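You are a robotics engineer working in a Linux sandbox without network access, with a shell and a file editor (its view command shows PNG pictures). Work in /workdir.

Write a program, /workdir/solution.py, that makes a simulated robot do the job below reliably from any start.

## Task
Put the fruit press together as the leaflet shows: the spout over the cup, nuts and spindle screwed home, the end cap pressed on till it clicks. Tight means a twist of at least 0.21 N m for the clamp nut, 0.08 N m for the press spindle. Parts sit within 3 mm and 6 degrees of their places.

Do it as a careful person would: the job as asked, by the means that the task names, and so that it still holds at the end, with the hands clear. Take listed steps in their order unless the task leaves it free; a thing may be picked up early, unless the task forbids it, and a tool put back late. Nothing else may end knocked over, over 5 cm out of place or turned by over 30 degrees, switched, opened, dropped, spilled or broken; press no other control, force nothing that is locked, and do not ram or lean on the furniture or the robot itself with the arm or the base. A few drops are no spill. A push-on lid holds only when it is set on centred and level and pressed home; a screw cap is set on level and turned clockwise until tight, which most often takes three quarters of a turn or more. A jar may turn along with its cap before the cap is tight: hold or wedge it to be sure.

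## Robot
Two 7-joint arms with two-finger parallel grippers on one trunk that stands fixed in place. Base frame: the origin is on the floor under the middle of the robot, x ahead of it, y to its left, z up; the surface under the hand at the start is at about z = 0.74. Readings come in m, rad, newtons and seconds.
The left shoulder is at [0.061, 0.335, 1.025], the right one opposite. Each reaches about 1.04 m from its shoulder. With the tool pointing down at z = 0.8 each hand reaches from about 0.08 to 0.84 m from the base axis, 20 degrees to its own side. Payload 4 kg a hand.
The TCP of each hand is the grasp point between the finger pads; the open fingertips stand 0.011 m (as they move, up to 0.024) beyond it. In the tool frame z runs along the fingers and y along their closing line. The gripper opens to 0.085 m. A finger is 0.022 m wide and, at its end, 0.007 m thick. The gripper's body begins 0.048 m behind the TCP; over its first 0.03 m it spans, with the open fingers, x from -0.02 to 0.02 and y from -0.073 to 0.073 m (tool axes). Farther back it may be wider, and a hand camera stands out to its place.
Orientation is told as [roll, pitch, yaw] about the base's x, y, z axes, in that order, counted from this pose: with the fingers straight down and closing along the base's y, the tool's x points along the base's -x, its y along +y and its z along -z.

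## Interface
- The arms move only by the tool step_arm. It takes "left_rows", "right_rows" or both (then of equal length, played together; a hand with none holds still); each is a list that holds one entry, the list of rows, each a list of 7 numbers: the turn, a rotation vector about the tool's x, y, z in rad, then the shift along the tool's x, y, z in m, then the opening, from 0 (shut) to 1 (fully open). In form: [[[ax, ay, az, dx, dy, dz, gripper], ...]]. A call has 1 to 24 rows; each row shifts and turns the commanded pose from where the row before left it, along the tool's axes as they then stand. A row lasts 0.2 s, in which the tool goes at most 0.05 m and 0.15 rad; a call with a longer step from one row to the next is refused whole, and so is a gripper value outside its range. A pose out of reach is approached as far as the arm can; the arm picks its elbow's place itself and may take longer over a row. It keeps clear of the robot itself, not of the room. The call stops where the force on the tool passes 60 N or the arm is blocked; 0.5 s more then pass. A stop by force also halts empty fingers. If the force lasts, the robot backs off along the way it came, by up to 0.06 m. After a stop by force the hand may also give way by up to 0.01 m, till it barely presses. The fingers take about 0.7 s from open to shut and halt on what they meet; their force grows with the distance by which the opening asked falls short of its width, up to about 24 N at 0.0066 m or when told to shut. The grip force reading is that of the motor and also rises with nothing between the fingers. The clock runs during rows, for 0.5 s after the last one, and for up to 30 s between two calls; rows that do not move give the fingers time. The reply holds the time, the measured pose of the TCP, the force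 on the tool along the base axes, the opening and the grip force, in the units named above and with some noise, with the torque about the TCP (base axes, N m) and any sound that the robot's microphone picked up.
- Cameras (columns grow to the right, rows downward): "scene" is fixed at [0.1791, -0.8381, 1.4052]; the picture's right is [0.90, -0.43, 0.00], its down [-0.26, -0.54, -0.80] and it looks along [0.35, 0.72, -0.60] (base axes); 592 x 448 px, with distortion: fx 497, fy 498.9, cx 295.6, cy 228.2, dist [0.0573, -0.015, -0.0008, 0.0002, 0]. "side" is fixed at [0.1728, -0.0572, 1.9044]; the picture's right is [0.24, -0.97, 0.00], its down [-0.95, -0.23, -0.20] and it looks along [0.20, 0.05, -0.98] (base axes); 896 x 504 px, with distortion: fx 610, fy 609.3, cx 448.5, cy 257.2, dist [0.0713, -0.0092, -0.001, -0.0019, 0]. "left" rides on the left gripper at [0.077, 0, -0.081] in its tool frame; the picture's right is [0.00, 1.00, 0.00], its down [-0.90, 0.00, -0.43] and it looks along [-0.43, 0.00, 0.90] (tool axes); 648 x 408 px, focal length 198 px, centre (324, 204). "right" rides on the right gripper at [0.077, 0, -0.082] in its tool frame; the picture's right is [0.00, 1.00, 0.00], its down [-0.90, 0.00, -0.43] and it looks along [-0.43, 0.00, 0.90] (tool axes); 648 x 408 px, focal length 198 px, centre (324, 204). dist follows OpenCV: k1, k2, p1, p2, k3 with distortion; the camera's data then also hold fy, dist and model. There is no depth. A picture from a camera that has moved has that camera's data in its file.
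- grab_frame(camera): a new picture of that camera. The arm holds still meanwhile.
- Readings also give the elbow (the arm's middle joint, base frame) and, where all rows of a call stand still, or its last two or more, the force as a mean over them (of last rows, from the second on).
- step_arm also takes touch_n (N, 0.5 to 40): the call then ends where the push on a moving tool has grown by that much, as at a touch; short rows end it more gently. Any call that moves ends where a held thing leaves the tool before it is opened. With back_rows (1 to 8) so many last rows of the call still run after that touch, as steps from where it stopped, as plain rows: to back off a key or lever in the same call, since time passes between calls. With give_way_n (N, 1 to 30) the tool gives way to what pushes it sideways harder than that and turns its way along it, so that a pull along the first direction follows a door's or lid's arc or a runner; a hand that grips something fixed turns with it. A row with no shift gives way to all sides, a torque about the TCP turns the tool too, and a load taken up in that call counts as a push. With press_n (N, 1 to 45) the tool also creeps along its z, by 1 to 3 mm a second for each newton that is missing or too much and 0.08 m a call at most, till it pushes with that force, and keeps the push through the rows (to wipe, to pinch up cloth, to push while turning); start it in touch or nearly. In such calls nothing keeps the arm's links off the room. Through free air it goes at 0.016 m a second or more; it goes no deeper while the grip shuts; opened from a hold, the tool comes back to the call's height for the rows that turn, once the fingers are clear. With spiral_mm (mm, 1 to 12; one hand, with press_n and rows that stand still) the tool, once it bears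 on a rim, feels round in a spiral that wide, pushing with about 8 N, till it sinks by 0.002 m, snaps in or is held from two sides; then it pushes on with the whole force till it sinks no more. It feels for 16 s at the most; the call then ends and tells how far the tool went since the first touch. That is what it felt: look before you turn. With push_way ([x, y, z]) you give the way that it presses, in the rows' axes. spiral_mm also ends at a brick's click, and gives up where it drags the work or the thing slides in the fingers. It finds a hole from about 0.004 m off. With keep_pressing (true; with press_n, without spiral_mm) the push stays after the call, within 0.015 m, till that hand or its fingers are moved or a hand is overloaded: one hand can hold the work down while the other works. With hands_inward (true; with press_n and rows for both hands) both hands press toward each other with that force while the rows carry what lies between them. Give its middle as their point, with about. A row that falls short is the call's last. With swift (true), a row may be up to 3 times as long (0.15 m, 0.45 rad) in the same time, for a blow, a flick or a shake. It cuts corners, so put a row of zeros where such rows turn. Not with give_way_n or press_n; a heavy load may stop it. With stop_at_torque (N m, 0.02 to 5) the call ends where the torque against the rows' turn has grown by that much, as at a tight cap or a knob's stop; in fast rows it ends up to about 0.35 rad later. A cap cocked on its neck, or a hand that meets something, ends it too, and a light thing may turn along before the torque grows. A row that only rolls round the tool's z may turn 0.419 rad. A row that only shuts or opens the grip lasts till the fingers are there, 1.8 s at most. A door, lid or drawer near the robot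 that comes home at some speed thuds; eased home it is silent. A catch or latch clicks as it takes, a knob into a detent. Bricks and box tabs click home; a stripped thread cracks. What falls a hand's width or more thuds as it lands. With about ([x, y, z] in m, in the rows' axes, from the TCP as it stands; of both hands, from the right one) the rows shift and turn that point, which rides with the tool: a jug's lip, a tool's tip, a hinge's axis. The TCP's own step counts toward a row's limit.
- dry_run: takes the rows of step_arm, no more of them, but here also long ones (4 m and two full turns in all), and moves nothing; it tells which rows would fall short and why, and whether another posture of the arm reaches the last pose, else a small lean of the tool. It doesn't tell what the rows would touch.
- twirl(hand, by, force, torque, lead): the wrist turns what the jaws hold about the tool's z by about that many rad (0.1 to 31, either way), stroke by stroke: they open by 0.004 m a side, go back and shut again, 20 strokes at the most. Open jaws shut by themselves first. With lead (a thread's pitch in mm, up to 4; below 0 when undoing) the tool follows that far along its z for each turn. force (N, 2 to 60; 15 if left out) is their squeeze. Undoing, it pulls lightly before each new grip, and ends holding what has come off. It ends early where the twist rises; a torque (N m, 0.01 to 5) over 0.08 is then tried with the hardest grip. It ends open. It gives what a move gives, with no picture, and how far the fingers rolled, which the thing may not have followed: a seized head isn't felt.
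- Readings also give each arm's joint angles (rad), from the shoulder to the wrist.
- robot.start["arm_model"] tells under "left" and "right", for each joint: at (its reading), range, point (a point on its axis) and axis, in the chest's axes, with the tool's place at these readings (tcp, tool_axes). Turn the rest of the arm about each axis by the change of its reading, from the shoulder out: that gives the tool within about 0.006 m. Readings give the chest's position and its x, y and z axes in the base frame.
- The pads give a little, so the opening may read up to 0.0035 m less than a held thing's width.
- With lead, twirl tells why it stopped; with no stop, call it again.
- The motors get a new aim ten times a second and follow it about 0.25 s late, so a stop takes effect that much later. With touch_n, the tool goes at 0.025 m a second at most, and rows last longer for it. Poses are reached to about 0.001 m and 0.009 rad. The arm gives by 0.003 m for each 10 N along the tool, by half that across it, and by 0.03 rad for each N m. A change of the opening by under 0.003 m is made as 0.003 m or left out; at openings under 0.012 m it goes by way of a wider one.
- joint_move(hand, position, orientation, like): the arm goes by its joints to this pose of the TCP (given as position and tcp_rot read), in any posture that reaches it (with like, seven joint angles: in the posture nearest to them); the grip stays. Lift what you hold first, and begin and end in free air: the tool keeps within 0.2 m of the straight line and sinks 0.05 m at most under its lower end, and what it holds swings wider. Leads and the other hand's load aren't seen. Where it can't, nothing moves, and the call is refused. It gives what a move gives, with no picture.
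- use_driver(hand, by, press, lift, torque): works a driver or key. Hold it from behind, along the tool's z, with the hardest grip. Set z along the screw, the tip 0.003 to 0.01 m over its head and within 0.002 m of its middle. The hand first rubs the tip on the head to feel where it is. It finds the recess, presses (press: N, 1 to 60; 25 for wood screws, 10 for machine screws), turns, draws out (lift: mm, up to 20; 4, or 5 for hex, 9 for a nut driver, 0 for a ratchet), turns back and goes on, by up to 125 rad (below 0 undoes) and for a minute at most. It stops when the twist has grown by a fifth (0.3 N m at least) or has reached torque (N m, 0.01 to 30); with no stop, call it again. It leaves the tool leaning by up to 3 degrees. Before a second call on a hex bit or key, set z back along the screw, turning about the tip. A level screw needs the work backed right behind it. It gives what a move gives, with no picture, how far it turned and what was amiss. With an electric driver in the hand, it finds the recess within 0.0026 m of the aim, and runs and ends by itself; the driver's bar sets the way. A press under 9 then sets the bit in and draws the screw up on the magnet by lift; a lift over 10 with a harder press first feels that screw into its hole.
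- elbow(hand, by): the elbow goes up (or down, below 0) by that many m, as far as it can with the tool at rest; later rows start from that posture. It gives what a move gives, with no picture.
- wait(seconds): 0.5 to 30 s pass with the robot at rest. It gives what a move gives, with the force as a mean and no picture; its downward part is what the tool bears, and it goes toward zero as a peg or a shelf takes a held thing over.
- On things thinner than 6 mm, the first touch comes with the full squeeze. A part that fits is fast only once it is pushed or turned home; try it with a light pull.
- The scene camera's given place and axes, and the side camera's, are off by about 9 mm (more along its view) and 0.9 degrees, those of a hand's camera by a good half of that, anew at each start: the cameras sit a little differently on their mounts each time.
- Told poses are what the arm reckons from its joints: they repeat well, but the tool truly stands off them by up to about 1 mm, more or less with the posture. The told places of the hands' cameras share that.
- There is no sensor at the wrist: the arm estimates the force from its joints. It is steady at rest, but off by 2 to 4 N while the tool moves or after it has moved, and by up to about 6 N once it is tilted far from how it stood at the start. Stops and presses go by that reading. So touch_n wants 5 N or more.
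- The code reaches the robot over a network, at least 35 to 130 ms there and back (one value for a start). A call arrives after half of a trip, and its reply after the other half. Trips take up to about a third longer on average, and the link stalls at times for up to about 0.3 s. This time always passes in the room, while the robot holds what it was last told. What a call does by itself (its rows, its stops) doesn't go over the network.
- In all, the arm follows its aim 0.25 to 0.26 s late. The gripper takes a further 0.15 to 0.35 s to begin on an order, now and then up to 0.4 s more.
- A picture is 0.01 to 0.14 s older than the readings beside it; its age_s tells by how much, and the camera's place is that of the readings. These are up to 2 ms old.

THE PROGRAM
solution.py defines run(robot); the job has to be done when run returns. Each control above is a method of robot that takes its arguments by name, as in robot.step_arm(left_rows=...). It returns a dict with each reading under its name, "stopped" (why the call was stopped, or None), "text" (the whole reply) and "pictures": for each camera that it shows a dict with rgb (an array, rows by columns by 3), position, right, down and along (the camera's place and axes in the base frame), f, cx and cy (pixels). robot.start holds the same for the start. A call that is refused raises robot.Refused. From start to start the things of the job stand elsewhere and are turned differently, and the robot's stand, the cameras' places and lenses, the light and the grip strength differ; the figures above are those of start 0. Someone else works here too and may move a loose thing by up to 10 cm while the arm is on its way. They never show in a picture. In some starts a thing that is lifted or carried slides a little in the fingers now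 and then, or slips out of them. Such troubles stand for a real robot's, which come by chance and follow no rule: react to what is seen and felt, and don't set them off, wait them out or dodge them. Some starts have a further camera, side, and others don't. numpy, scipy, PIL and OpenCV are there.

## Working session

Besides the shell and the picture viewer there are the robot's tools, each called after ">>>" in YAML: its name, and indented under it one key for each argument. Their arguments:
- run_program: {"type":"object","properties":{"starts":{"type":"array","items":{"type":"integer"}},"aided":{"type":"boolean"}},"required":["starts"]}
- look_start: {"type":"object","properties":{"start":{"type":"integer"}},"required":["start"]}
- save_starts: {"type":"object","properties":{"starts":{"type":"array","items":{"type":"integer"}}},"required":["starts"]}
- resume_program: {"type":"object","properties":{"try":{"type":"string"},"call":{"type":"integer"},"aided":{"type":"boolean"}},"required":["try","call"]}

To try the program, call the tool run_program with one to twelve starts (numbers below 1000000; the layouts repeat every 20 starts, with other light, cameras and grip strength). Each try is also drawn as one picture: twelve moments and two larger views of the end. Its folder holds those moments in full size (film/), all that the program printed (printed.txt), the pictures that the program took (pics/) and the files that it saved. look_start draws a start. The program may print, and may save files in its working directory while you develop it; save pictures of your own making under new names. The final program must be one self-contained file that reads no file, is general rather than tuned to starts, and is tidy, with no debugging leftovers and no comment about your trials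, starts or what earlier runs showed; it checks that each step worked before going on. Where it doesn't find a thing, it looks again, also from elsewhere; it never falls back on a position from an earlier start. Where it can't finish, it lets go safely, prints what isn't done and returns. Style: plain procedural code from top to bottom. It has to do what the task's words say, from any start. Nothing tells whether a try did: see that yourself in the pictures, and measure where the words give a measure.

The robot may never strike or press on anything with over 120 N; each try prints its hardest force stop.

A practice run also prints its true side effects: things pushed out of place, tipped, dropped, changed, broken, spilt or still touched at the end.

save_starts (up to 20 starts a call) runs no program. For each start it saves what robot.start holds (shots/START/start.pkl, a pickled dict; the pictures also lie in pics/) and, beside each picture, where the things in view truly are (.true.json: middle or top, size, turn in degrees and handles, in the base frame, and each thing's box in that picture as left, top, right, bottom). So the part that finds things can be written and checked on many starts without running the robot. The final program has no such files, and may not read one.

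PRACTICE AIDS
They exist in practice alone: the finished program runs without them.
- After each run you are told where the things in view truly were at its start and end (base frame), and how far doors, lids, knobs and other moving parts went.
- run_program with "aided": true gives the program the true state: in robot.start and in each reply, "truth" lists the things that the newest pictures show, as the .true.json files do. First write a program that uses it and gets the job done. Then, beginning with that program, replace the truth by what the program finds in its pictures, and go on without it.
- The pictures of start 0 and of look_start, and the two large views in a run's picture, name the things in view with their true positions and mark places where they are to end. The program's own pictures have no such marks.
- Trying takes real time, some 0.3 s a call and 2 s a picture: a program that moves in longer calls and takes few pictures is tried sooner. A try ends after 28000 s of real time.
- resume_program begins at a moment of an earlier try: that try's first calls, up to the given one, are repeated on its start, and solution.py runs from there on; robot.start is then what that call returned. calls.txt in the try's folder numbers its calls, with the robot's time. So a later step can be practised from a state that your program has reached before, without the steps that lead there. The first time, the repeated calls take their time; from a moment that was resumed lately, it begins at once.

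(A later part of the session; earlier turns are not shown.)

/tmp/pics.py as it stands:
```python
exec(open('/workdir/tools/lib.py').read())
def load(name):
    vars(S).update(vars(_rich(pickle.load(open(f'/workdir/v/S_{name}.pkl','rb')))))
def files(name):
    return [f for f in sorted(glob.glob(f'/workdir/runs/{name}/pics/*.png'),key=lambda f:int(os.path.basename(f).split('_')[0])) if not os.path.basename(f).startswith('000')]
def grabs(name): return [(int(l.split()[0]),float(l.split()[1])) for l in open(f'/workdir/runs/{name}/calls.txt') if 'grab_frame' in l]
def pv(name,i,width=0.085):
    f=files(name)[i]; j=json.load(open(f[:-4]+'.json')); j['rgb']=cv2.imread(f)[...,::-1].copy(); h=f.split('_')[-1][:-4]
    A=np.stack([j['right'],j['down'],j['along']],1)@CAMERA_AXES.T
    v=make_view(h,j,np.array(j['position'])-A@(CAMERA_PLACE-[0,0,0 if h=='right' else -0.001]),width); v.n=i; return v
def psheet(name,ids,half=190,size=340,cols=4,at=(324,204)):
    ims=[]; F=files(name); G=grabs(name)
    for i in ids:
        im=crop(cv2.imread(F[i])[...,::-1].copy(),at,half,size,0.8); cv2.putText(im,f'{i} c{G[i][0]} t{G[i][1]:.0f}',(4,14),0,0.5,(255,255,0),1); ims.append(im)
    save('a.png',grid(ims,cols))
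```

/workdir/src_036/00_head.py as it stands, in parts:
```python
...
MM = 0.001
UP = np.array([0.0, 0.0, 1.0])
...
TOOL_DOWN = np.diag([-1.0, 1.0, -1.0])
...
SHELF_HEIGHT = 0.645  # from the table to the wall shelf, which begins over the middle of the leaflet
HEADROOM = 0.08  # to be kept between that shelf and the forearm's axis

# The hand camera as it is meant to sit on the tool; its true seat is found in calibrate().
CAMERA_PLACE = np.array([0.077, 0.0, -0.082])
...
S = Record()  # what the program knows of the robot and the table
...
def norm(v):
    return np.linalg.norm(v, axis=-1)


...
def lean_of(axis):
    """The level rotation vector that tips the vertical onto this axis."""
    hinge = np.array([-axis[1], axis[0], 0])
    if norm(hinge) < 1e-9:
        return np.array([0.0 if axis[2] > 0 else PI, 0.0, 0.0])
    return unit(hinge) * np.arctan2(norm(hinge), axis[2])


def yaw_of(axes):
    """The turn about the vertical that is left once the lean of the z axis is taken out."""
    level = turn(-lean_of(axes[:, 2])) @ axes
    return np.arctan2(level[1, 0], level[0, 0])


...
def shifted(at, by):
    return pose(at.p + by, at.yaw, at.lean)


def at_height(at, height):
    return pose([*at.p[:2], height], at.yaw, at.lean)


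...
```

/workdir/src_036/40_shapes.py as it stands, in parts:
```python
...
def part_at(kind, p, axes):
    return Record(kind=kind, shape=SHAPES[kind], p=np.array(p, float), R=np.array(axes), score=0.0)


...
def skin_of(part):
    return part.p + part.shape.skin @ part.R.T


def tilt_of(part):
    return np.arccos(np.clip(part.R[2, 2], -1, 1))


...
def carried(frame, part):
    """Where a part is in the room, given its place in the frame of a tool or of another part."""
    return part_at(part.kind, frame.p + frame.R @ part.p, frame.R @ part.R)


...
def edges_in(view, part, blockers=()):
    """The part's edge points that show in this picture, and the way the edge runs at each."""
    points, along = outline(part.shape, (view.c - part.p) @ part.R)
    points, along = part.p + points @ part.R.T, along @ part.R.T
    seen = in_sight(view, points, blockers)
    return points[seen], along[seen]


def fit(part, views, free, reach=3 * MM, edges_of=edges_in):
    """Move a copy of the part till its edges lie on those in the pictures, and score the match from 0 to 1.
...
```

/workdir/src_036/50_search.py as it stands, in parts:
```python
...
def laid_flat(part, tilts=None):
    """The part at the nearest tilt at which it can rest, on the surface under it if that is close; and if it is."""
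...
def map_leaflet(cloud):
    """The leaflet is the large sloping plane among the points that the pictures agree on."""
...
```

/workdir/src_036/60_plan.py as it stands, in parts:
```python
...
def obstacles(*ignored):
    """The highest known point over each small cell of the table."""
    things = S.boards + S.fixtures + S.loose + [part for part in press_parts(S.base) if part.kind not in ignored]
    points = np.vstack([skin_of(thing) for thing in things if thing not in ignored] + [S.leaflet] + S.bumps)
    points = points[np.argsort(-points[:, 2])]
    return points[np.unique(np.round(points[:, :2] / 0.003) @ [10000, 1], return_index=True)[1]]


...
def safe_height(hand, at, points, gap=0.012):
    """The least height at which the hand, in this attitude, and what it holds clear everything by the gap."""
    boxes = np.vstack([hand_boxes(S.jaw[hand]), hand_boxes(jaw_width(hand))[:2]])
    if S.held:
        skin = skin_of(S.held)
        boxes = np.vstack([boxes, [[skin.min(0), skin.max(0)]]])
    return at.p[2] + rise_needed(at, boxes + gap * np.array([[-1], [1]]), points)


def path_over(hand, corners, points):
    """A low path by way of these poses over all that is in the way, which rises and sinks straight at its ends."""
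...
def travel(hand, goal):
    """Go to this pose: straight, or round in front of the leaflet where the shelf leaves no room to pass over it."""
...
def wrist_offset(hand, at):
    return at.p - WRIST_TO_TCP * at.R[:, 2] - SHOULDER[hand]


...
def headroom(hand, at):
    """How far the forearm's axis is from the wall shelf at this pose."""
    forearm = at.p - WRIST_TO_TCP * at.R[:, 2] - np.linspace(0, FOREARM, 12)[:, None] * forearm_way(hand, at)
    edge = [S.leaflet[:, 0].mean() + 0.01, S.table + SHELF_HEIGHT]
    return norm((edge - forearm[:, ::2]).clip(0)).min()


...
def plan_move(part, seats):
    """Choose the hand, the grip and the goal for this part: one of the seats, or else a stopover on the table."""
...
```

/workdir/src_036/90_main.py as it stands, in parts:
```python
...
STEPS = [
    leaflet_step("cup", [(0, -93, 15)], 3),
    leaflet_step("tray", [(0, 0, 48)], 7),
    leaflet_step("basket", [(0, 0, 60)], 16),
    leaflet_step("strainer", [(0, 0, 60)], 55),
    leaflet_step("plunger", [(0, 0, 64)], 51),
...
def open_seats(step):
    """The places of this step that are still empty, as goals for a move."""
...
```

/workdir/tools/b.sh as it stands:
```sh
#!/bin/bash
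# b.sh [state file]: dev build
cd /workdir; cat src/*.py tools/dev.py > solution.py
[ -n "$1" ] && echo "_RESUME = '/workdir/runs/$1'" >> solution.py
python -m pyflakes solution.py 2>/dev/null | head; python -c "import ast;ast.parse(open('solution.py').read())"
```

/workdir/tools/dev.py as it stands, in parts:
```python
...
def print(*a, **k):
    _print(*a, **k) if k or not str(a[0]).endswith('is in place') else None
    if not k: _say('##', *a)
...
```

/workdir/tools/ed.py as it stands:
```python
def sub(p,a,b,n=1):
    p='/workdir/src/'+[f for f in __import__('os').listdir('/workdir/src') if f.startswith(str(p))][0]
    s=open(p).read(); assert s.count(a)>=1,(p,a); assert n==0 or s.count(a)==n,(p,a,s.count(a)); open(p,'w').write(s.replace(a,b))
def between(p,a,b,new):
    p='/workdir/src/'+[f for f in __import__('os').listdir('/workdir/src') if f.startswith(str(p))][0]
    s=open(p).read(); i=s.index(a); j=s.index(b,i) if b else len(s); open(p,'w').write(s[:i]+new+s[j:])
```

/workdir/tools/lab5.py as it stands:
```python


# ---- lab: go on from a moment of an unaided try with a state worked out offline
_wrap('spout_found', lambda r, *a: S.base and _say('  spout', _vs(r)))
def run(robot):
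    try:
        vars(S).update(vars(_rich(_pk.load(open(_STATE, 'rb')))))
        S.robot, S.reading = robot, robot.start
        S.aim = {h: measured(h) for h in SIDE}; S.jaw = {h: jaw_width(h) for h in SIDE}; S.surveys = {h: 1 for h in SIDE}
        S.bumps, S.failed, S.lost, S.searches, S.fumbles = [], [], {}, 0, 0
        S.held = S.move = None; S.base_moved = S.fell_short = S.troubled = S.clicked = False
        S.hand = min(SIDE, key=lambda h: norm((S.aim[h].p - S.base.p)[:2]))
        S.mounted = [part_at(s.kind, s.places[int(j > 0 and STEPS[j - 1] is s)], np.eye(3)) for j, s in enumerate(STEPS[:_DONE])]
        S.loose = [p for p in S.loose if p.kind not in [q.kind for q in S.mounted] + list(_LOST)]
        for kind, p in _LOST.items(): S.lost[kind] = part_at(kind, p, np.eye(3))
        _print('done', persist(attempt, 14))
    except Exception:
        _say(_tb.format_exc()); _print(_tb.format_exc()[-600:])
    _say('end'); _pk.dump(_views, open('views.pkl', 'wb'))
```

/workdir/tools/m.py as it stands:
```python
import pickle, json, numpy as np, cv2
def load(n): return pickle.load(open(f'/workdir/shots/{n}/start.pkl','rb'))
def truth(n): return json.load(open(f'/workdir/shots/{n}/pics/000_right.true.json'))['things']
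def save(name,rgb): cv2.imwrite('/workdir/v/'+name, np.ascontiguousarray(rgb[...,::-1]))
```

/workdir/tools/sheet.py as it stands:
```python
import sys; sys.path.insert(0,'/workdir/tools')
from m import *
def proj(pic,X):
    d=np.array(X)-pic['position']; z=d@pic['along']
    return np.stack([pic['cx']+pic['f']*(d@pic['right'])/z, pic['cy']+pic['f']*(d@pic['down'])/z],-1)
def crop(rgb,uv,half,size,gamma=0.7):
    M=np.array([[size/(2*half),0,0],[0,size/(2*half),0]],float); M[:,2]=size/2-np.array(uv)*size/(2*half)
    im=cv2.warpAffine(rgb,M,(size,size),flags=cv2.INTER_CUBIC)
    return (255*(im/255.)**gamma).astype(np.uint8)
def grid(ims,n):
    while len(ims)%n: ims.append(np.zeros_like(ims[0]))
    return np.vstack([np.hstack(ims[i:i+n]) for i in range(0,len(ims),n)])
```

>>> resume_program:
  try: "035_start148"
  call: 117
  aided: true

```text
start 148: the program ran to its end; ended at 410 s after 105 calls; force stops 0; side effects: none; picture: runs/037_start148/film.png
truly, at the start (base frame, m): press base middle [0.458, 0.091, 0.837], turned -87.0 degrees; juice cup middle [0.488, -0.292, 0.768], turned 90.0 degrees; juice tray middle [0.547, 0.442, 0.764], turned -20.0 degrees; press basket middle [0.566, 0.269, 0.776], turned 102.0 degrees; strainer disc middle [0.356, 0.343, 0.76], turned -176.0 degrees; plunger middle [0.38, 0.477, 0.785], turned -88.0 degrees; yoke bar middle [0.56, -0.19, 0.758], turned -90.0 degrees; hand wheel middle [0.315, -0.259, 0.756], turned 46.0 degrees; spacer sleeve middle [0.305, -0.013, 0.77], turned -75.0 degrees; thick washer middle [0.469, -0.398, 0.744], turned -12.0 degrees; spacer sleeve middle [0.441, -0.216, 0.78], turned 0.0 degrees; thick washer middle [0.462, -0.139, 0.754], turned 162.0 degrees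; press spindle middle [0.488, -0.215, 0.787], turned 90.0 degrees; end cap middle [0.506, -0.154, 0.759], turned 99.0 degrees; clamp nut middle [0.389, -0.108, 0.759], turned -166.0 degrees; clamp nut middle [0.316, 0.05, 0.749], turned -114.0 degrees
truly, at the end (base frame, m): press base middle [0.458, 0.091, 0.837], turned -87.0 degrees; juice cup middle [0.395, 0.088, 0.773], turned 93.0 degrees; juice tray middle [0.475, 0.092, 0.802], turned -87.0 degrees; press basket middle [0.566, 0.269, 0.776], turned 102.0 degrees; strainer disc middle [0.356, 0.343, 0.76], turned -176.0 degrees; plunger middle [0.38, 0.477, 0.785], turned -88.0 degrees; yoke bar middle [0.56, -0.19, 0.758], turned -90.0 degrees; hand wheel middle [0.315, -0.259, 0.756], turned 46.0 degrees; spacer sleeve middle [0.305, -0.013, 0.77], turned -75.0 degrees; thick washer middle [0.469, -0.398, 0.744], turned -12.0 degrees; spacer sleeve middle [0.441, -0.216, 0.78], turned 0.0 degrees; thick washer middle [0.462, -0.139, 0.754], turned 162.0 degrees; press spindle middle [0.488, -0.215, 0.787], turned 90.0 degrees; end cap middle [0.506, -0.154, 0.759], turned 99.0 degrees; clamp nut middle [0.389, -0.108, 0.759], turned -166.0 degrees; clamp nut middle [0.316, 0.05, 0.749], turned -114.0 degrees
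the left hand has met something (stopped in row 5 (left hand): the held thing left the tool; the commanded pose is now the measured one)
the tray has slipped out of the fingers
done True
```

```bash
cd /workdir; cut -c1-210 runs/037_start148/log.txt | grep -v "spout tray.*s0.[012]" | head -60
```

```text
[194|-1] == attempt tray t=193.60 real 144
[206|4]   spout tray@[555.1 118.4 768.2] tilt 39 s0.41 err[-2.7 -1.1 -8.8] T39 dyaw-3.7
[206|4]   search_near tray ['tray@[554.9 119.1 768.3] tilt 39 s0.54 err[-2.7 -1.1 -8.8] T39 dyaw-2.8']
[247|8]   spout tray@[554.9 119.3 768. ] tilt 39 s0.51 err[-2.7 -0.9 -9. ] T39 dyaw-3.1
[247|8]   track tray@[555.  119.3 768. ] tilt 38 s0.54 err[-2.7 -0.9 -9. ] T39 dyaw-3.0 last 0.54
[247|8] plan tray@[555.  119.3 768. ] tilt 38 s0.54 err[-2.7 -0.9 -9. ] T39 dyaw-3.0 left RELAY [524.2 421.4 788.3] c13.0 lean22/17 yaw209/120 st0,17,0,0 o21
[260|9]   track tray@[554.9 119.2 768.1] tilt 39 s0.54 err[-2.7 -1.  -8.9] T39 dyaw-3.1 last 0.58
[264|9]   feel left 0.0 xy [0.6 0.2] F [1.3, -0.5, 1.9] 
[265|10]   track tray@[555.1 118.8 767.9] tilt 39 s0.54 err[-2.6 -1.5 -8.2] T38 dyaw-4.1 last 0.54
[267|11]   held tray@[556.  118.7 766.9] tilt 38 s0.00 err[-2.7 -2.6 -9.1] T38 dyaw-0.6 off [-0.2  1.  -0. ] w4.0
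[276|12]   held tray@[480.9 390.7 769.3] tilt 0 s0.00 err[-0.4 -0.3 -0.7] T0 dyaw2.9 off [-0.2  1.  -0. ] w4.0
[281|12]   feel left 4.1 xy [0.1 0.5] F [1.0, 0.5, 1.8] stop
[285|12] == attempt tray t=284.70 real 271
[296|16]   spout tray@[480.4 391.5 749.7] tilt 0 s0.58 err[ 0.1  0.5 -0.3] T0 dyaw0.3
[296|16]   track tray@[480.5 391.5 750. ] tilt 0 s0.00 err[0.2 0.5 0. ] T0 dyaw0.3 last 0.52
[296|16] plan tray@[480.5 391.5 750. ] tilt 0 s0.00 err[0.2 0.5 0. ] T0 dyaw0.3 left seat c0.4 lean0/0 yaw177/273 st0,0,0,0 o21
[306|17]   track tray@[480.5 391.5 750. ] tilt 0 s0.00 err[0.2 0.5 0. ] T0 dyaw0.3 last 0.54
[309|17]   feel left 0.0 xy [-0.9 -1. ] F [1.3, -0.4, 0.4] 
[310|18]   track tray@[480.5 391.2 750. ] tilt 0 s0.00 err[0.2 0.2 0. ] T0 dyaw0.2 last 0.50
[312|19]   held tray@[480.1 389.9 750.1] tilt 0 s0.00 err[ 0.5 -0.1  0.1] T0 dyaw-0.6 off [0.4 0.5 0.3] w2.0
[316|19]    step_arm {} [487.6 297.2 876.3] F [0.8, 0.0, -0.6] Tz -0.02 w 0.0 ['stopped in row 5 (left hand): the held thing left the tool; the commanded pose is now the measured one']
[316|19] ## the left hand has met something (stopped in row 5 (left hand): the held thing left the tool; the commanded pose is now the measured one)
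[318|19] ## the tray has slipped out of the fingers
[321|19] == attempt tray t=320.80 real 314
[332|24]   spout tray@[477.5 384.4 749.7] tilt 0 s0.49 err[ 0.3  0.3 -0.3] T0 dyaw0.3
[332|24]   spout tray@[477.5 384.2 749.7] tilt 1 s0.47 err[ 0.3  0.4 -0.3] T0 dyaw0.3
[332|24]   search_near tray ['tray@[477.6 384.3 750. ] tilt 0 s0.57 err[0.3 0.3 0. ] T0 dyaw0.2']
[372|28]   spout tray@[477.4 384.3 749.7] tilt 0 s0.54 err[ 0.2  0.3 -0.3] T0 dyaw0.0
[372|28]   track tray@[477.5 384.4 750. ] tilt 0 s0.57 err[0.2 0.4 0. ] T0 dyaw-0.0 last 0.52
[372|28] plan tray@[477.5 384.4 750. ] tilt 0 s0.57 err[0.2 0.4 0. ] T0 dyaw-0.0 left seat c4.4 lean0/0 yaw177/273 st0,0,0,0 o21
[382|29]   track tray@[477.4 384.4 750. ] tilt 0 s0.57 err[0.2 0.3 0. ] T0 dyaw-0.1 last 0.54
[386|29]   feel left 0.0 xy [-0.   0.3] F [1.8, 0.2, 1.2] 
[387|30]   track tray@[477.5 384.2 750. ] tilt 0 s0.57 err[0.3 0.2 0. ] T0 dyaw-0.2 last 0.50
[389|31]   held tray@[477.4 384.  750.1] tilt 0 s0.00 err[ 0.2 -0.   0.1] T0 dyaw-0.1 off [0.3 0.5 0.2] w2.0
[396|32]   held tray@[488.9  92.5 810.3] tilt 0 s0.00 err[0.9 0.7 1.3] T1 dyaw-0.2 off [0.3 0.5 0.2] w2.0
[396|32]   press base@[488.8  92.6 740. ] tilt 0 s0.63 err[0.9 0.  0.5] T0 dyaw-0.2
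[402|32]   feel left 4.7 xy [-0.4 -0.3] F [-0.7, 1.7, 0.6] stop
[410|34]   press base@[488.4  92.5 740. ] tilt 0 s0.61 err[ 0.4 -0.1  0.5] T0 dyaw-0.1
[410|34]   spout tray@[488.9  92.3 787.8] tilt 0 s0.49 err[-0.  -0.4 -0.2] T0 dyaw-0.0
[410|34]   seat True tray@[488.9  92.3 787.8] tilt 0 s0.00 err[-0.  -0.4 -0.2] T0 dyaw-0.0 miss [ 0.6 -0.2 -0.2]
[410|34] ## the tray is in place
[410|34] end
```

```bash
cd /workdir; tools/b.sh; cat tools/lab5.py >> solution.py; echo "_STATE, _DONE, _LOST = '/workdir/v/S_035_start140.pkl', 7, {}" >> solution.py
```

```text
(no output)
```

>>> resume_program:
  try: "035_start140"
  call: 342
  aided: true

```text
start 140: the program ran to its end; ended at 594 s after 53 calls; force stops 0; side effects: none; picture: runs/038_start140/film.png
truly, at the start (base frame, m): press base middle [0.494, 0.021, 0.837], turned 0.0 degrees; juice cup middle [0.533, -0.388, 0.768], turned 88.0 degrees; juice tray middle [0.572, 0.449, 0.763], turned -4.0 degrees; press basket middle [0.435, 0.264, 0.777], turned -97.0 degrees; strainer disc middle [0.407, 0.467, 0.756], turned 173.0 degrees; plunger middle [0.44, 0.373, 0.785], turned 90.0 degrees; yoke bar middle [0.609, -0.288, 0.758], turned -92.0 degrees; hand wheel middle [0.37, -0.301, 0.756], turned -23.0 degrees; spacer sleeve middle [0.583, -0.476, 0.77], turned 154.0 degrees; thick washer middle [0.355, -0.221, 0.752], turned 8.0 degrees; spacer sleeve middle [0.538, -0.241, 0.78], turned 88.0 degrees; thick washer middle [0.47, -0.239, 0.754], turned 88.0 degrees; press spindle middle [0.536, -0.311, 0.787], turned 88.0 degrees; end cap middle [0.442, -0.285, 0.759], turned 163.0 degrees; clamp nut middle [0.386, -0.441, 0.749], turned -122.0 degrees; clamp nut middle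 [0.586, -0.136, 0.751], turned -130.0 degrees
truly, at the end (base frame, m): press base middle [0.494, 0.021, 0.837], turned 0.0 degrees; juice cup middle [0.494, -0.042, 0.773], turned -169.0 degrees; juice tray middle [0.494, 0.038, 0.802], turned -1.0 degrees; press basket middle [0.494, 0.051, 0.827], turned -128.0 degrees; strainer disc middle [0.494, 0.051, 0.81], turned 98.0 degrees; plunger middle [0.493, 0.052, 0.839], turned 60.0 degrees; yoke bar middle [0.494, 0.051, 0.903], turned -180.0 degrees; hand wheel middle [0.378, -0.282, 0.756], turned -21.0 degrees; spacer sleeve middle [0.411, 0.05, 0.865], turned -118.0 degrees; thick washer middle [0.353, -0.21, 0.744], turned 36.0 degrees; spacer sleeve middle [0.576, 0.05, 0.865], turned 104.0 degrees; thick washer middle [0.477, -0.217, 0.754], turned 89.0 degrees; press spindle middle [0.544, -0.288, 0.787], turned 95.0 degrees; end cap middle [0.449, -0.264, 0.759], turned 164.0 degrees; clamp nut middle [0.386, -0.441, 0.749], turned -122.0 degrees; clamp nut middle [0.592, -0.102, 0.749], turned -116.0 degrees
the yoke is not where it was
done True
```

```bash
cd /workdir; cut -c1-210 runs/038_start140/log.txt | head -40
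```

```text
[523|-1] == attempt yoke t=522.70 real 468
[523|-1] plan yoke@[ 608.6 -289.3  750. ] tilt 0 s0.77 right seat c2.3 lean0/0 yaw-92/-180 st0,0,0,25 o21
[528|1] ## the yoke is not where it was
[530|1] == attempt yoke t=530.20 real 475
[543|6]   search_near yoke ['yoke@[ 616.6 -264.8  750. ] tilt 0 s0.84 err[0.6 0.2 0. ] T0 dyaw0.3']
[554|10]   track yoke@[ 616.5 -264.7  750. ] tilt 0 s0.84 err[0.5 0.3 0. ] T0 dyaw0.2 last 0.76
[554|10] plan yoke@[ 616.5 -264.7  750. ] tilt 0 s0.84 err[0.5 0.3 0. ] T0 dyaw0.2 right seat c0.9 lean0/0 yaw-271/-0 st0,0,0,0 o21
[558|11]   track yoke@[ 616.5 -264.6  750. ] tilt 0 s0.84 err[0.5 0.4 0. ] T0 dyaw0.2 last 0.77
[562|11]   feel left 0.0 xy [0.2 0.5] F [0.8, 0.7, 1.6] 
[563|12]   track yoke@[ 616.8 -264.2  750. ] tilt 0 s0.84 err[0.8 0.8 0. ] T0 dyaw0.2 last 0.72
[565|13]   held yoke@[ 616.9 -264.2  749.8] tilt 0 s0.00 err[ 0.9  0.8 -0.2] T0 dyaw0.2 off [ 0.3 -0.1 -0.1] w34.0
[577|14]   held yoke@[493.3  50.  951.1] tilt 0 s0.00 err[ 0.3 -0.   4.1] T0 dyaw-0.4 off [ 0.3 -0.1 -0.1] w34.0
[577|14]   press base@[494.2  50.5 740. ] tilt 0 s0.53 err[ 0.2 -0.5  0.5] T0 dyaw-0.1
[586|14]   feel left 8.4 xy [-0.1  0.3] F [0.6, 1.0, -0.4] stop
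[594|16]   press base@[494.4  50.7 740. ] tilt 0 s0.52 err[ 0.4 -0.3  0.5] T0 dyaw0.1
[594|16]   seat True yoke@[494.3  51.3 894.8] tilt 0 s0.00 err[ 0.3  0.2 -0.2] T0 dyaw0.1 miss [-0.1  0.5 -0.2]
[594|16] ## the yoke is in place
[594|16] end
```

```bash
cd /workdir; python - <<'EOF'
exec(open('/tmp/pics.py').read())
n='035_start140'; load(n); G=grabs(n)
b=min(S.boards,key=lambda b:b.p[1]); print(b.p,np.degrees(yaw_of(b.R)))
w=[p for p in S.loose if p.kind=='wheel'][0]; y=[p for p in S.loose if p.kind=='yoke'][0]
for i in range(56,96):
    v=pv(n,i,0.05); print(i,G[i],v.hand,(v.p*1e3).round(),f'board {fit(b,[v],[0.1,0.1,0,0,0,0],1.5*MM).score:.2f} n{len(edges_in(v,b)[0])} wheel {fit(w,[v],[0.1,0.1,0,0,0,0],1.5*MM).score:.2f}')
psheet(n,range(67,87),half=204,size=272,cols=5)
EOF
```

```text
[ 0.497 -0.286  0.74 ] 88.107186183074
56 (189, 288.2) left [495.  51. 906.] board -0.06 n98 wheel 0.08
57 (198, 303.7) left [459.  13. 895.] board 0.01 n95 wheel 0.17
58 (200, 306.0) left [509. 100. 895.] board -0.03 n81 wheel 0.00
59 (205, 311.3) left [429. 322. 892.] board 0.00 n0 wheel 0.00
60 (207, 313.7) left [429. 422. 891.] board 0.00 n0 wheel 0.00
61 (211, 316.0) left [440. 372. 859.] board 0.00 n0 wheel 0.00
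62 (215, 320.4) left [440. 372. 824.] board 0.00 n0 wheel 0.00
63 (217, 322.3) left [440. 372. 824.] board 0.00 n0 wheel 0.00
64 (222, 329.9) left [493.  52. 943.] board -0.03 n109 wheel 0.12
65 (230, 344.1) left [460.  13. 936.] board 0.01 n107 wheel 0.06
66 (232, 346.4) left [511.  99. 936.] board -0.07 n94 wheel -0.02
67 (241, 361.9) right [ 541. -293.  879.] board 0.14 n131 wheel 0.07
68 (243, 364.1) right [ 515. -196.  880.] board 0.14 n134 wheel 0.13
69 (247, 370.7) right [ 567. -547.  870.] board 0.11 n140 wheel 0.00
70 (249, 373.1) right [ 483. -469.  870.] board 0.08 n178 wheel 0.11
71 (251, 375.4) right [ 578. -407.  870.] board 0.15 n173 wheel 0.00
72 (253, 377.5) right [ 613. -480.  870.] board 0.17 n181 wheel 0.00
73 (257, 380.6) right [ 582. -477.  838.] board 0.17 n172 wheel 0.00
74 (261, 384.8) right [ 583. -477.  803.] board 0.18 n117 wheel 0.00
75 (263, 386.5) right [ 583. -476.  803.] board 0.17 n118 wheel 0.00
76 (269, 397.1) right [ 412.   50. 1013.] board -0.02 n121 wheel 0.02
77 (279, 416.7) right [457.  27. 961.] board -0.07 n98 wheel 0.18
78 (281, 419.1) right [360.  53. 960.] board 0.16 n126 wheel 0.00
79 (283, 424.1) right [ 510. -340.  910.] board 0.14 n147 wheel 0.06
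80 (285, 426.3) right [ 446. -274.  910.] board -0.04 n113 wheel 0.11
81 (287, 428.4) right [ 453. -193.  910.] board -0.04 n125 wheel 0.11
82 (289, 430.6) right [ 529. -141.  910.] board 0.05 n207 wheel -0.01
83 (291, 432.9) right [ 589. -247.  910.] board 0.14 n177 wheel 0.11
84 (293, 441.8) right [ 578. -281.  881.] board 0.12 n168 wheel 0.00
85 (295, 444.1) right [ 464. -275.  880.] board 0.12 n132 wheel 0.07
86 (297, 446.5) right [ 498. -166.  880.] board 0.05 n170 wheel 0.12
87 (299, 448.6) right [ 571. -201.  880.] board 0.13 n190 wheel 0.10
88 (309, 468.9) left [ 542. -215.  854.] board 0.18 n137 wheel 0.05
89 (313, 473.4) left [ 541. -214.  812.] board 0.21 n110 wheel 0.03
90 (315, 475.4) left [ 541. -214.  812.] board 0.21 n110 wheel 0.02
91 (320, 483.0) left [ 572.   52. 1011.] board 0.04 n236 wheel 0.12
92 (330, 503.3) left [542.  12. 963.] board -0.05 n147 wheel 0.16
93 (332, 505.7) left [592.  98. 962.] board -0.03 n141 wheel 0.24
94 (340, 520.3) right [ 658. -302.  835.] board 0.22 n133 wheel -0.01
95 (342, 522.7) right [ 559. -298.  858.] board 0.24 n97 wheel 0.04
```

View /workdir/v/a.png

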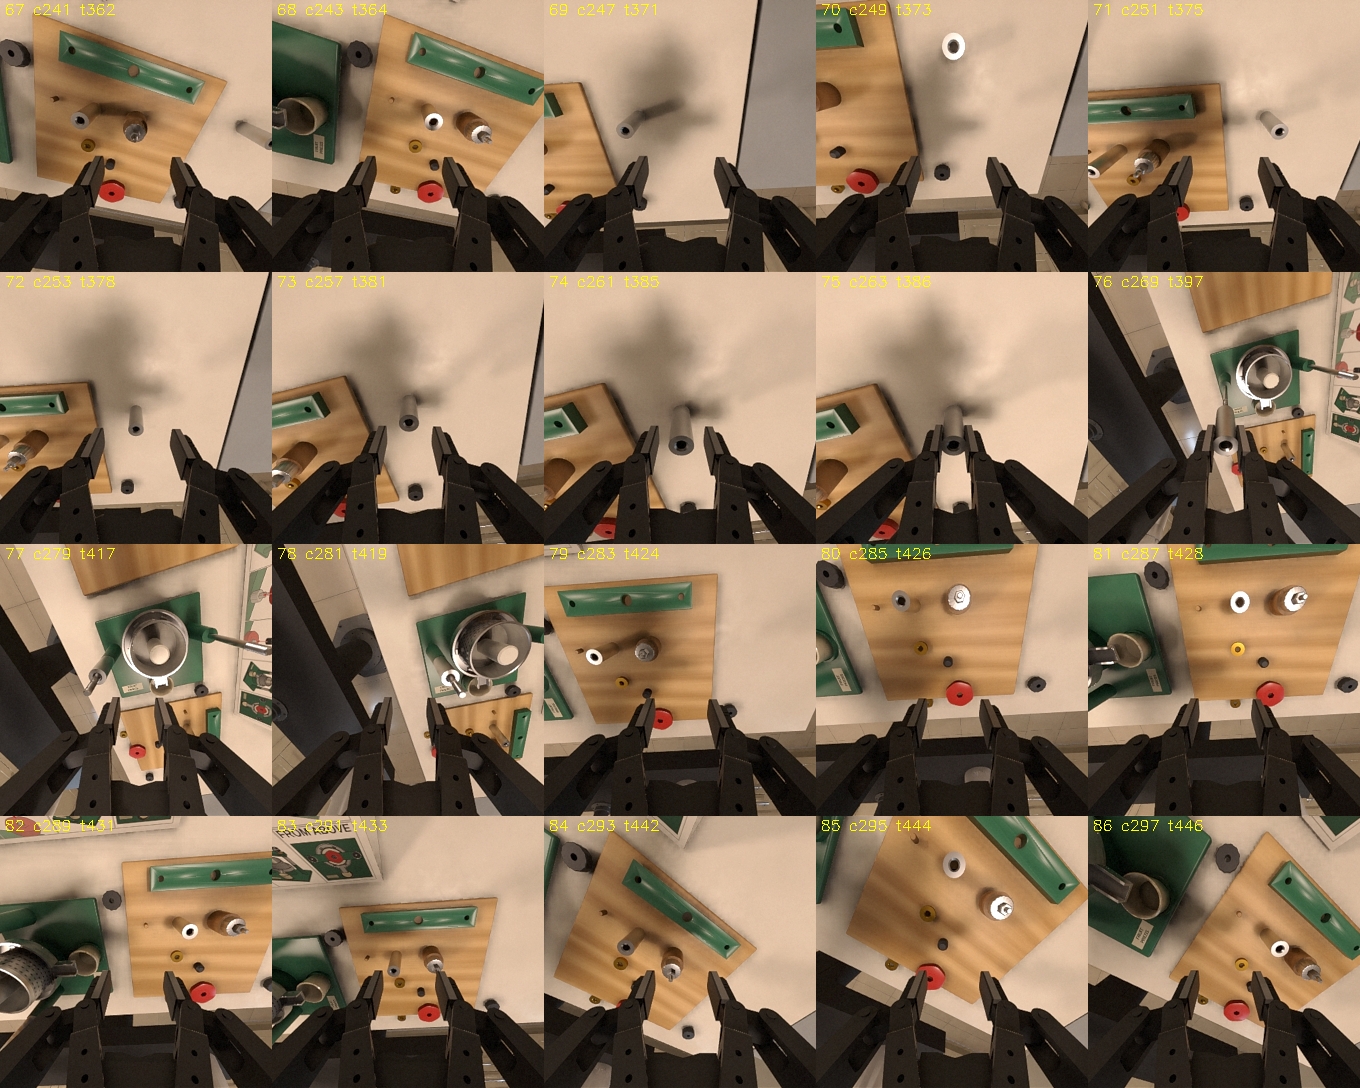

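```bash
cd /workdir; python - <<'EOF'
exec(open('/tmp/pics.py').read())
n='035_start140'; load(n); G=grabs(n)
b=min(S.boards,key=lambda b:b.p[1]); y=[p for p in S.loose if p.kind=='yoke'][0]
b2=part_at('board',b.p+[0.007,0.022,0],b.R); b2=fit(fit(b2,[pv(n,i,0.05) for i in (79,80,83)],[1,1,0,0,0,1],6*MM),[pv(n,i,0.05) for i in (79,80,83)],[1,1,0,0,0,1]); print(b2.p-b.p,np.degrees(yaw_of(b2.R)-yaw_of(b.R)),b2.score)
for i in list(range(20,41))+[46,47,48,56,57,58,64,65,66]:
    v=pv(n,i,0.05)
    if len(edges_in(v,b)[0])>30: print(i,G[i],v.hand,(v.p*1e3).round(),f'old {fit(b,[v],[0.1,0.1,0,0,0,0],1.5*MM).score:.2f} new {fit(b2,[v],[0.1,0.1,0,0,0,0],1.5*MM).score:.2f} n{len(edges_in(v,b)[0])}')
EOF
```

```text
[0.008 0.022 0.   ] 1.2615978849246627 0.6637320930114738
20 (54, 72.2) right [ 460.  -21. 1039.] old 0.66 new 0.00 n173
21 (56, 75.8) right [ 439.  -61. 1038.] old 0.61 new 0.06 n174
22 (64, 119.2) right [ 491. -416.  856.] old 0.63 new -0.02 n143
23 (66, 121.4) right [ 561. -346.  856.] old 0.75 new -0.01 n102
24 (70, 124.3) right [ 533. -389.  818.] old 0.75 new 0.10 n116
25 (74, 128.4) right [ 533. -389.  787.] old 0.69 new 0.07 n102
26 (76, 130.4) right [ 533. -388.  786.] old 0.69 new 0.07 n101
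27 (80, 137.2) right [492. -42. 809.] old -0.03 new 0.51 n63
28 (83, 139.7) right [494. -43. 823.] old -0.05 new 0.58 n80
29 (94, 169.7) right [534. -73. 850.] old -0.01 new 0.67 n67
30 (96, 172.0) right [445. -27. 850.] old 0.00 new 0.61 n100
38 (126, 213.3) left [494. 106. 850.] old -0.04 new 0.39 n112
39 (133, 223.7) left [482.   1. 876.] old -0.05 new 0.68 n146
40 (135, 225.8) left [484. 101. 876.] old -0.02 new 0.51 n128
46 (155, 246.5) left [513.  85. 895.] old -0.05 new 0.65 n88
47 (162, 257.4) left [460.  13. 917.] old 0.01 new 0.69 n103
48 (164, 259.7) left [510.  99. 917.] old -0.06 new 0.66 n90
56 (189, 288.2) left [495.  51. 906.] old -0.06 new 0.64 n98
57 (198, 303.7) left [459.  13. 895.] old 0.01 new 0.67 n95
58 (200, 306.0) left [509. 100. 895.] old -0.03 new 0.64 n81
64 (222, 329.9) left [493.  52. 943.] old -0.03 new 0.66 n109
65 (230, 344.1) left [460.  13. 936.] old 0.01 new 0.68 n107
66 (232, 346.4) left [511.  99. 936.] old -0.07 new 0.66 n94
```

```bash
cd /workdir; for r in 035 036; do awk '$1>=70 && $1<=84' runs/${r}_start140/calls.txt | awk '{printf "%s:%s:%s ", $1,$2,substr($4,1,6)}'; echo; done; grep -m8 -E "plan cup|held cup" runs/036_start140/log.txt | cut -c1-200; python - <<'EOF'
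exec(open('/tmp/pics.py').read())
for n in ('035_start140','036_start140'):
    load('035_start140')
    for i in (26,27):
        v=pv(n,i,0.05); print(n,i,(v.p*1e3).round(1),round(np.degrees(yaw_of(v.R@TOOL_DOWN)),1))
S.mounted=[]; S.bumps=[]; S.failed=[]; S.held=None; S.jaw={'right':0.045,'left':0.045}; S.reading={'right_gripper_width':0.049}
cup=[p for p in S.loose if p.kind=='cup'][0]; m=plan_move(cup,open_seats(STEPS[0])); S.loose.remove(cup); S.held=m.grip.held
a=at_height(m.at,max(m.at.p[2]+0.015,safe_height('right',m.at,obstacles())))
for at in path_over('right',[a,shifted(m.goal.at,m.goal.above*UP)],obstacles())[:8]: print((at.p*1e3).round(),round(np.degrees(at.yaw)),'cup foot',round(carried(at,S.held).p[2]*1e3))
print([(p.kind,round(skin_of(p)[:,2].max()*1e3)) for p in S.loose if p.p[1]<0])
EOF
```

```text
70:124.3:grab_f 71:125.4:step_a 72:127.4:step_a 73:128.4:step_a 74:128.4:grab_f 75:130.3:step_a 76:130.4:grab_f 77:131.7:step_a 78:132.7:step_a 79:137.2:step_a 80:137.2:grab_f 81:138.6:step_a 82:139.6:step_a 83:139.7:grab_f 84:140.8:step_a 
70:123.2:grab_f 71:124.3:step_a 72:126.3:step_a 73:127.3:step_a 74:127.4:grab_f 75:129.2:step_a 76:129.2:grab_f 77:130.5:step_a 78:131.6:step_a 79:136.2:step_a 80:136.2:grab_f 81:137.4:step_a 82:138.4:step_a 83:140.9:step_a 84:142.5:step_a 
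[82|21] plan cup@[ 533.5 -387.9  750. ] tilt 0 s0.55 err[0.5 0.1 0. ] T0 right seat c0.1 lean0/0 yaw-225/-120 st0,0,0,0 o21
[120|23] plan cup@[ 533.3 -387.7  750. ] tilt 0 s0.55 err[0.3 0.3 0. ] T0 right seat c0.1 lean0/0 yaw-225/-120 st0,0,0,0 o21
[129|26]   held cup@[ 533.4 -387.8  750.2] tilt 0 s0.00 err[0.4 0.2 0.2] T0 off [-0.2 -0.2  0. ] w50.8
[136|27]   held cup@[493.8 -42.4 771.9] tilt 0 s0.00 err[-0.1 -0.4 -0.1] T0 off [-0.2 -0.2  0. ] w50.8
035_start140 26 [ 533.2 -388.4  785.8] 135.3
035_start140 27 [492.5 -42.5 809.1] -120.1
036_start140 26 [ 533.2 -388.8  786.4] 135.1
036_start140 27 [493.8 -43.3 808.4] -120.5
[ 533. -388.  873.] -225 cup foot 836
[ 531. -364.  873.] -219 cup foot 836
[ 528. -339.  873.] -212 cup foot 836
[ 525. -314.  873.] -206 cup foot 836
[ 522. -290.  873.] -199 cup foot 836
[ 519. -265.  873.] -193 cup foot 836
[ 516. -240.  873.] -186 cup foot 836
[ 513. -216.  873.] -180 cup foot 836
[('yoke', 766), ('wheel', 762), ('washer', 758), ('washer', 763), ('nut', 759), ('nut', 762), ('cap', 768), ('sleeve', 810), ('sleeve', 800), ('spindle', 824)]
```

```bash
cd /workdir; python - <<'EOF'
exec(open('/tmp/pics.py').read())
ims=[]
for n,i in (('035_start140',26),('035_start140',27),('035_start140',28),('036_start140',27)):
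    load('035_start140'); v=pv(n,i,0.05); print(n,i,(v.p*1e3).round(1),np.degrees(lean_of((v.R@TOOL_DOWN)[:,2])).round(1))
    im=crop(v.rgb,(324,250),110,340,0.8); cv2.putText(im,f'{n} {i}',(4,14),0,0.5,(255,255,0),1); ims.append(im)
save('a.png',grid(ims,4))
EOF
```

```text
035_start140 26 [ 533.2 -388.4  785.8] [ 0.  -0.2  0. ]
035_start140 27 [492.5 -42.5 809.1] [ 0.  -0.3  0. ]
035_start140 28 [494.5 -43.4 823.3] [1.3 1.9 0. ]
036_start140 27 [493.8 -43.3 808.4] [0.  0.1 0. ]
```

View /workdir/v/a.png

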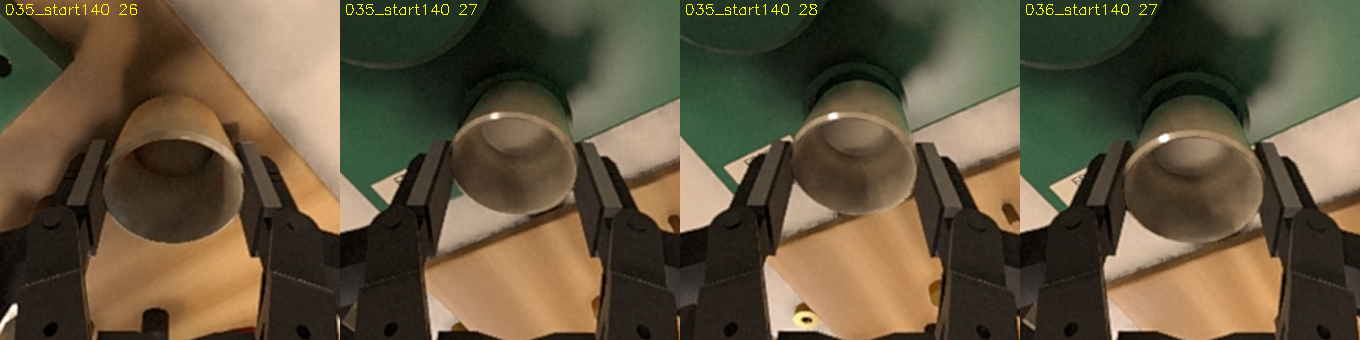

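```bash
cd /workdir; python - <<'EOF'
exec(open('tools/ed.py').read())
sub('00','''HEADROOM = 0.08  # to be kept between that shelf and the forearm's axis
''','''HEADROOM = 0.08  # to be kept between that shelf and the forearm's axis
SLIDE = 0.016  # how far a carried part may slide down in the fingers and still be held
''')
sub('60','''        skin = skin_of(S.held)
        boxes = np.vstack([boxes, [[skin.min(0), skin.max(0)]]])''','''        skin = np.vstack([skin_of(S.held), skin_of(S.held) - SLIDE * at.R[2]])
        boxes = np.vstack([boxes, [[skin.min(0), skin.max(0)]]])''')
EOF
cat /tmp/p.py; ls v/*.pkl | head -70 | tr '\n' ' '
```

```text
exec(open('/workdir/tools/lib.py').read())
def describe(m):
    if m.cost==np.inf: return 'NONE'
    g=m.grip; return f"{m.hand[0]}{'' if m.goal.seat else ' RELAY'+str(m.goal.at.p.round(2))} c{m.cost:.1f} lean{np.degrees(norm(m.at.lean)):.0f}/{np.degrees(norm(m.goal.at.lean)):.0f} st{g.number},{np.degrees(g.pitch):.0f},{g.style[3]*1e3:.0f},{g.style[4]*1e3:.0f} o{(m.opening-g.width)*1e3:.0f}"
for n in map(int,sys.argv[1:]):
    F,S.table_top,S.leaflet,S.behind_leaflet,odd=pickle.load(open(f'v/found{n}.pkl','rb')); S.table=0.74
    F=[part_at(*f[:3]) for f in F]; S.boards=F[-2:]; S.base=F[0]; S.loose=F[1:-5]; S.fixtures=F[-5:-2]; S.mounted=[]; S.bumps=[]; S.failed=[]; S.held=None
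    if not any(p.kind=='spindle' for p in S.loose): print('   (no spindle)')
    map_leaflet(pickle.load(open(f'v/cal_{n}.pkl','rb'))[1]); s=f'{n}:'; t0=time.time()
    for step in STEPS:
        parts=[p for p in S.loose if p.kind==step.kind]
        if not parts: continue
        part=parts[0]
        for k in range(3):
            m=plan_move(part,open_seats(step))
            if m.cost>2.5: s+=f' {step.kind}/{np.degrees(tilt_of(part)):.0f} {describe(m)};'
            if m.cost==np.inf: break
            q=laid_flat(carried(m.goal.at,m.grip.held),[tilt_of(m.goal.part)])[0]; part.p,part.R=q.p,q.R
            if m.goal.seat: break
        S.loose.remove(part); S.mounted.append(m.goal.seat if m.cost<np.inf and m.goal.seat else open_seats(step)[0].seat)
    print(s,f'{time.time()-t0:.0f}s',flush=True)
v/S_035_start140.pkl v/S_035_start141.pkl v/S_035_start143.pkl v/S_035_start145.pkl v/S_035_start146.pkl v/S_035_start148.pkl v/cal2.pkl v/cal_0.pkl v/cal_1.pkl v/cal_10.pkl v/cal_11.pkl v/cal_12.pkl v/cal_13.pkl v/cal_14.pkl v/cal_15.pkl v/cal_16.pkl v/cal_17.pkl v/cal_18.pkl v/cal_19.pkl v/cal_2.pkl v/cal_3.pkl v/cal_4.pkl v/cal_5.pkl v/cal_6.pkl v/cal_7.pkl v/cal_8.pkl v/cal_9.pkl v/found0.pkl v/found1.pkl v/found10.pkl v/found11.pkl v/found12.pkl v/found13.pkl v/found14.pkl v/found15.pkl v/found16.pkl v/found17.pkl v/found18.pkl v/found19.pkl v/found2.pkl v/found3.pkl v/found4.pkl v/found5.pkl v/found6.pkl v/found7.pkl v/found8.pkl v/found9.pkl v/searches.pkl v/true_seat_018_start1.pkl v/true_seat_018_start8.pkl v/true_seat_019_start0.pkl v/true_seat_019_start3.pkl v/true_seat_019_start5.pkl v/true_seat_019_start6.pkl v/true_seat_020_start20.pkl v/true_seat_020_start22.pkl v/true_seat_020_start24.pkl v/true_seat_020_start27.pkl 
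```

```bash
cd /workdir; cat > /tmp/p2.py <<'EOF'
exec(open('/workdir/tools/lib.py').read())
for n in map(int,sys.argv[1:]):
    F,S.table_top,S.leaflet,S.behind_leaflet,odd=pickle.load(open(f'v/found{n}.pkl','rb')); S.table=0.74
    F=[part_at(*f[:3]) for f in F]; S.boards=F[-2:]; S.base=F[0]; S.loose=F[1:-5]; S.fixtures=F[-5:-2]; S.mounted=[]; S.bumps=[]; S.failed=[]; S.held=None
    map_leaflet(pickle.load(open(f'v/cal_{n}.pkl','rb'))[1]); res={0:[],0.016:[]}; bad=[]
    for step in STEPS:
        parts=[p for p in S.loose if p.kind==step.kind]
        if not parts: continue
        part=parts[0]
        for k in range(3):
            S.held=None; m=plan_move(part,open_seats(step))
            if m.cost==np.inf: break
            h=m.hand; S.loose.remove(part); S.held=m.grip.held; S.jaw={h:0}; S.reading={h+'_gripper_width':m.grip.width}
            for SLIDE in res:
                a=at_height(m.at,max(m.at.p[2]+0.015,safe_height(h,m.at,obstacles()))); S.aim={h:a}; got=[]
                go=lambda hand,*p,**k: got.extend(p)
                try: travel(h,shifted(m.goal.at,m.goal.above*UP))
                except Trouble as e: bad.append((SLIDE,step.kind))
                if got: res[SLIDE].append((min(headroom(h,q) for q in got),max(norm(wrist_offset(h,q)) for q in got),norm(wrist_offset(h,a)),step.kind))
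            S.loose.append(part); S.held=None
            q=laid_flat(carried(m.goal.at,m.grip.held),[tilt_of(m.goal.part)])[0]; part.p,part.R=q.p,q.R
            if m.goal.seat: break
        S.loose.remove(part); S.mounted.append(m.goal.seat if m.cost<np.inf and m.goal.seat else open_seats(step)[0].seat)
    print(n,' | '.join(f'room {min(r[0] for r in R):.3f} reach {max(r[1] for r in R):.3f} {max(R,key=lambda r:r[1])[3]} lift {max(r[2] for r in R):.3f}' for R in res.values()),bad,flush=True)
EOF
python /tmp/p2.py 0 1 2 3 4 5 6 7 8 9 >/tmp/o1 2>&1 & python /tmp/p2.py 10 11 12 13 14 15 16 17 18 19 > /tmp/o2 2>&1; wait; cat /tmp/o1 /tmp/o2
```

```text
0 room 0.213 reach 0.681 washer lift 0.669 | room 0.207 reach 0.684 washer lift 0.671 []
1 room 0.168 reach 0.675 sleeve lift 0.546 | room 0.163 reach 0.681 sleeve lift 0.548 []
2 room 0.166 reach 0.687 wheel lift 0.666 | room 0.158 reach 0.692 wheel lift 0.668 []
3 room 0.165 reach 0.699 wheel lift 0.697 | room 0.157 reach 0.702 tray lift 0.698 []
4 room 0.183 reach 0.718 strainer lift 0.707 | room 0.183 reach 0.722 strainer lift 0.709 []
5 room 0.176 reach 0.720 yoke lift 0.710 | room 0.168 reach 0.727 yoke lift 0.711 []
6 room 0.165 reach 0.686 wheel lift 0.678 | room 0.157 reach 0.692 wheel lift 0.681 []
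7 room 0.156 reach 0.684 washer lift 0.678 | room 0.148 reach 0.687 washer lift 0.679 []
8 room 0.157 reach 0.710 washer lift 0.666 | room 0.154 reach 0.715 washer lift 0.668 []
9 room 0.211 reach 0.677 nut lift 0.670 | room 0.207 reach 0.680 nut lift 0.672 []
10 room 0.164 reach 0.688 tray lift 0.673 | room 0.156 reach 0.694 tray lift 0.674 []
11 room 0.178 reach 0.697 washer lift 0.641 | room 0.171 reach 0.701 washer lift 0.642 []
12 room 0.143 reach 0.672 spindle lift 0.671 | room 0.138 reach 0.673 spindle lift 0.672 []
13 room 0.244 reach 0.716 strainer lift 0.705 | room 0.232 reach 0.720 strainer lift 0.707 []
14 room 0.205 reach 0.707 yoke lift 0.671 | room 0.198 reach 0.712 yoke lift 0.672 []
15 room 0.166 reach 0.705 tray lift 0.687 | room 0.158 reach 0.711 tray lift 0.688 []
16 room 0.180 reach 0.684 wheel lift 0.682 | room 0.173 reach 0.686 wheel lift 0.683 []
17 room 0.218 reach 0.715 cup lift 0.699 | room 0.203 reach 0.719 cup lift 0.700 []
18 room 0.092 reach 0.703 washer lift 0.699 | room 0.092 reach 0.703 washer lift 0.699 []
19 room 0.183 reach 0.716 cup lift 0.700 | room 0.175 reach 0.721 tray lift 0.702 []
```

```bash
cd /workdir; rm -rf src_036; cp -r src src_039; cat src/*.py > solution.py; awk 'length>120' solution.py; cat > /tmp/lint.py <<'EOF'
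import ast,builtins
src=open('/workdir/solution.py').read(); t=ast.parse(src)
defs={n.name for n in t.body if isinstance(n,(ast.FunctionDef,ast.ClassDef))}
consts={x.id for n in t.body if isinstance(n,ast.Assign) for tt in n.targets for x in ast.walk(tt) if isinstance(x,ast.Name)}
loads=[x.id for x in ast.walk(t) if isinstance(x,ast.Name) and isinstance(x.ctx,ast.Load)]
print('unused',[d for d in defs|consts if d not in loads])
stores={x.id for x in ast.walk(t) if isinstance(x,ast.Name) and isinstance(x.ctx,ast.Store)}|{a.arg for x in ast.walk(t) if isinstance(x,ast.arguments) for a in x.args+x.kwonlyargs+[y for y in (x.vararg,x.kwarg) if y]}|{n.name for n in ast.walk(t) if isinstance(n,(ast.FunctionDef,ast.ClassDef))}|{n.name for n in ast.walk(t) if isinstance(n,ast.ExceptHandler)}
print('undefined',{l for l in loads if l not in stores and not hasattr(builtins,l)})
EOF
python /tmp/lint.py; md5sum solution.py
```

```text
unused ['run']
undefined {'Rotation', 'cKDTree', 'least_squares', 'cv2', 'np', 'itertools'}
778392585a6dd964838190c427656ca8  solution.py
```

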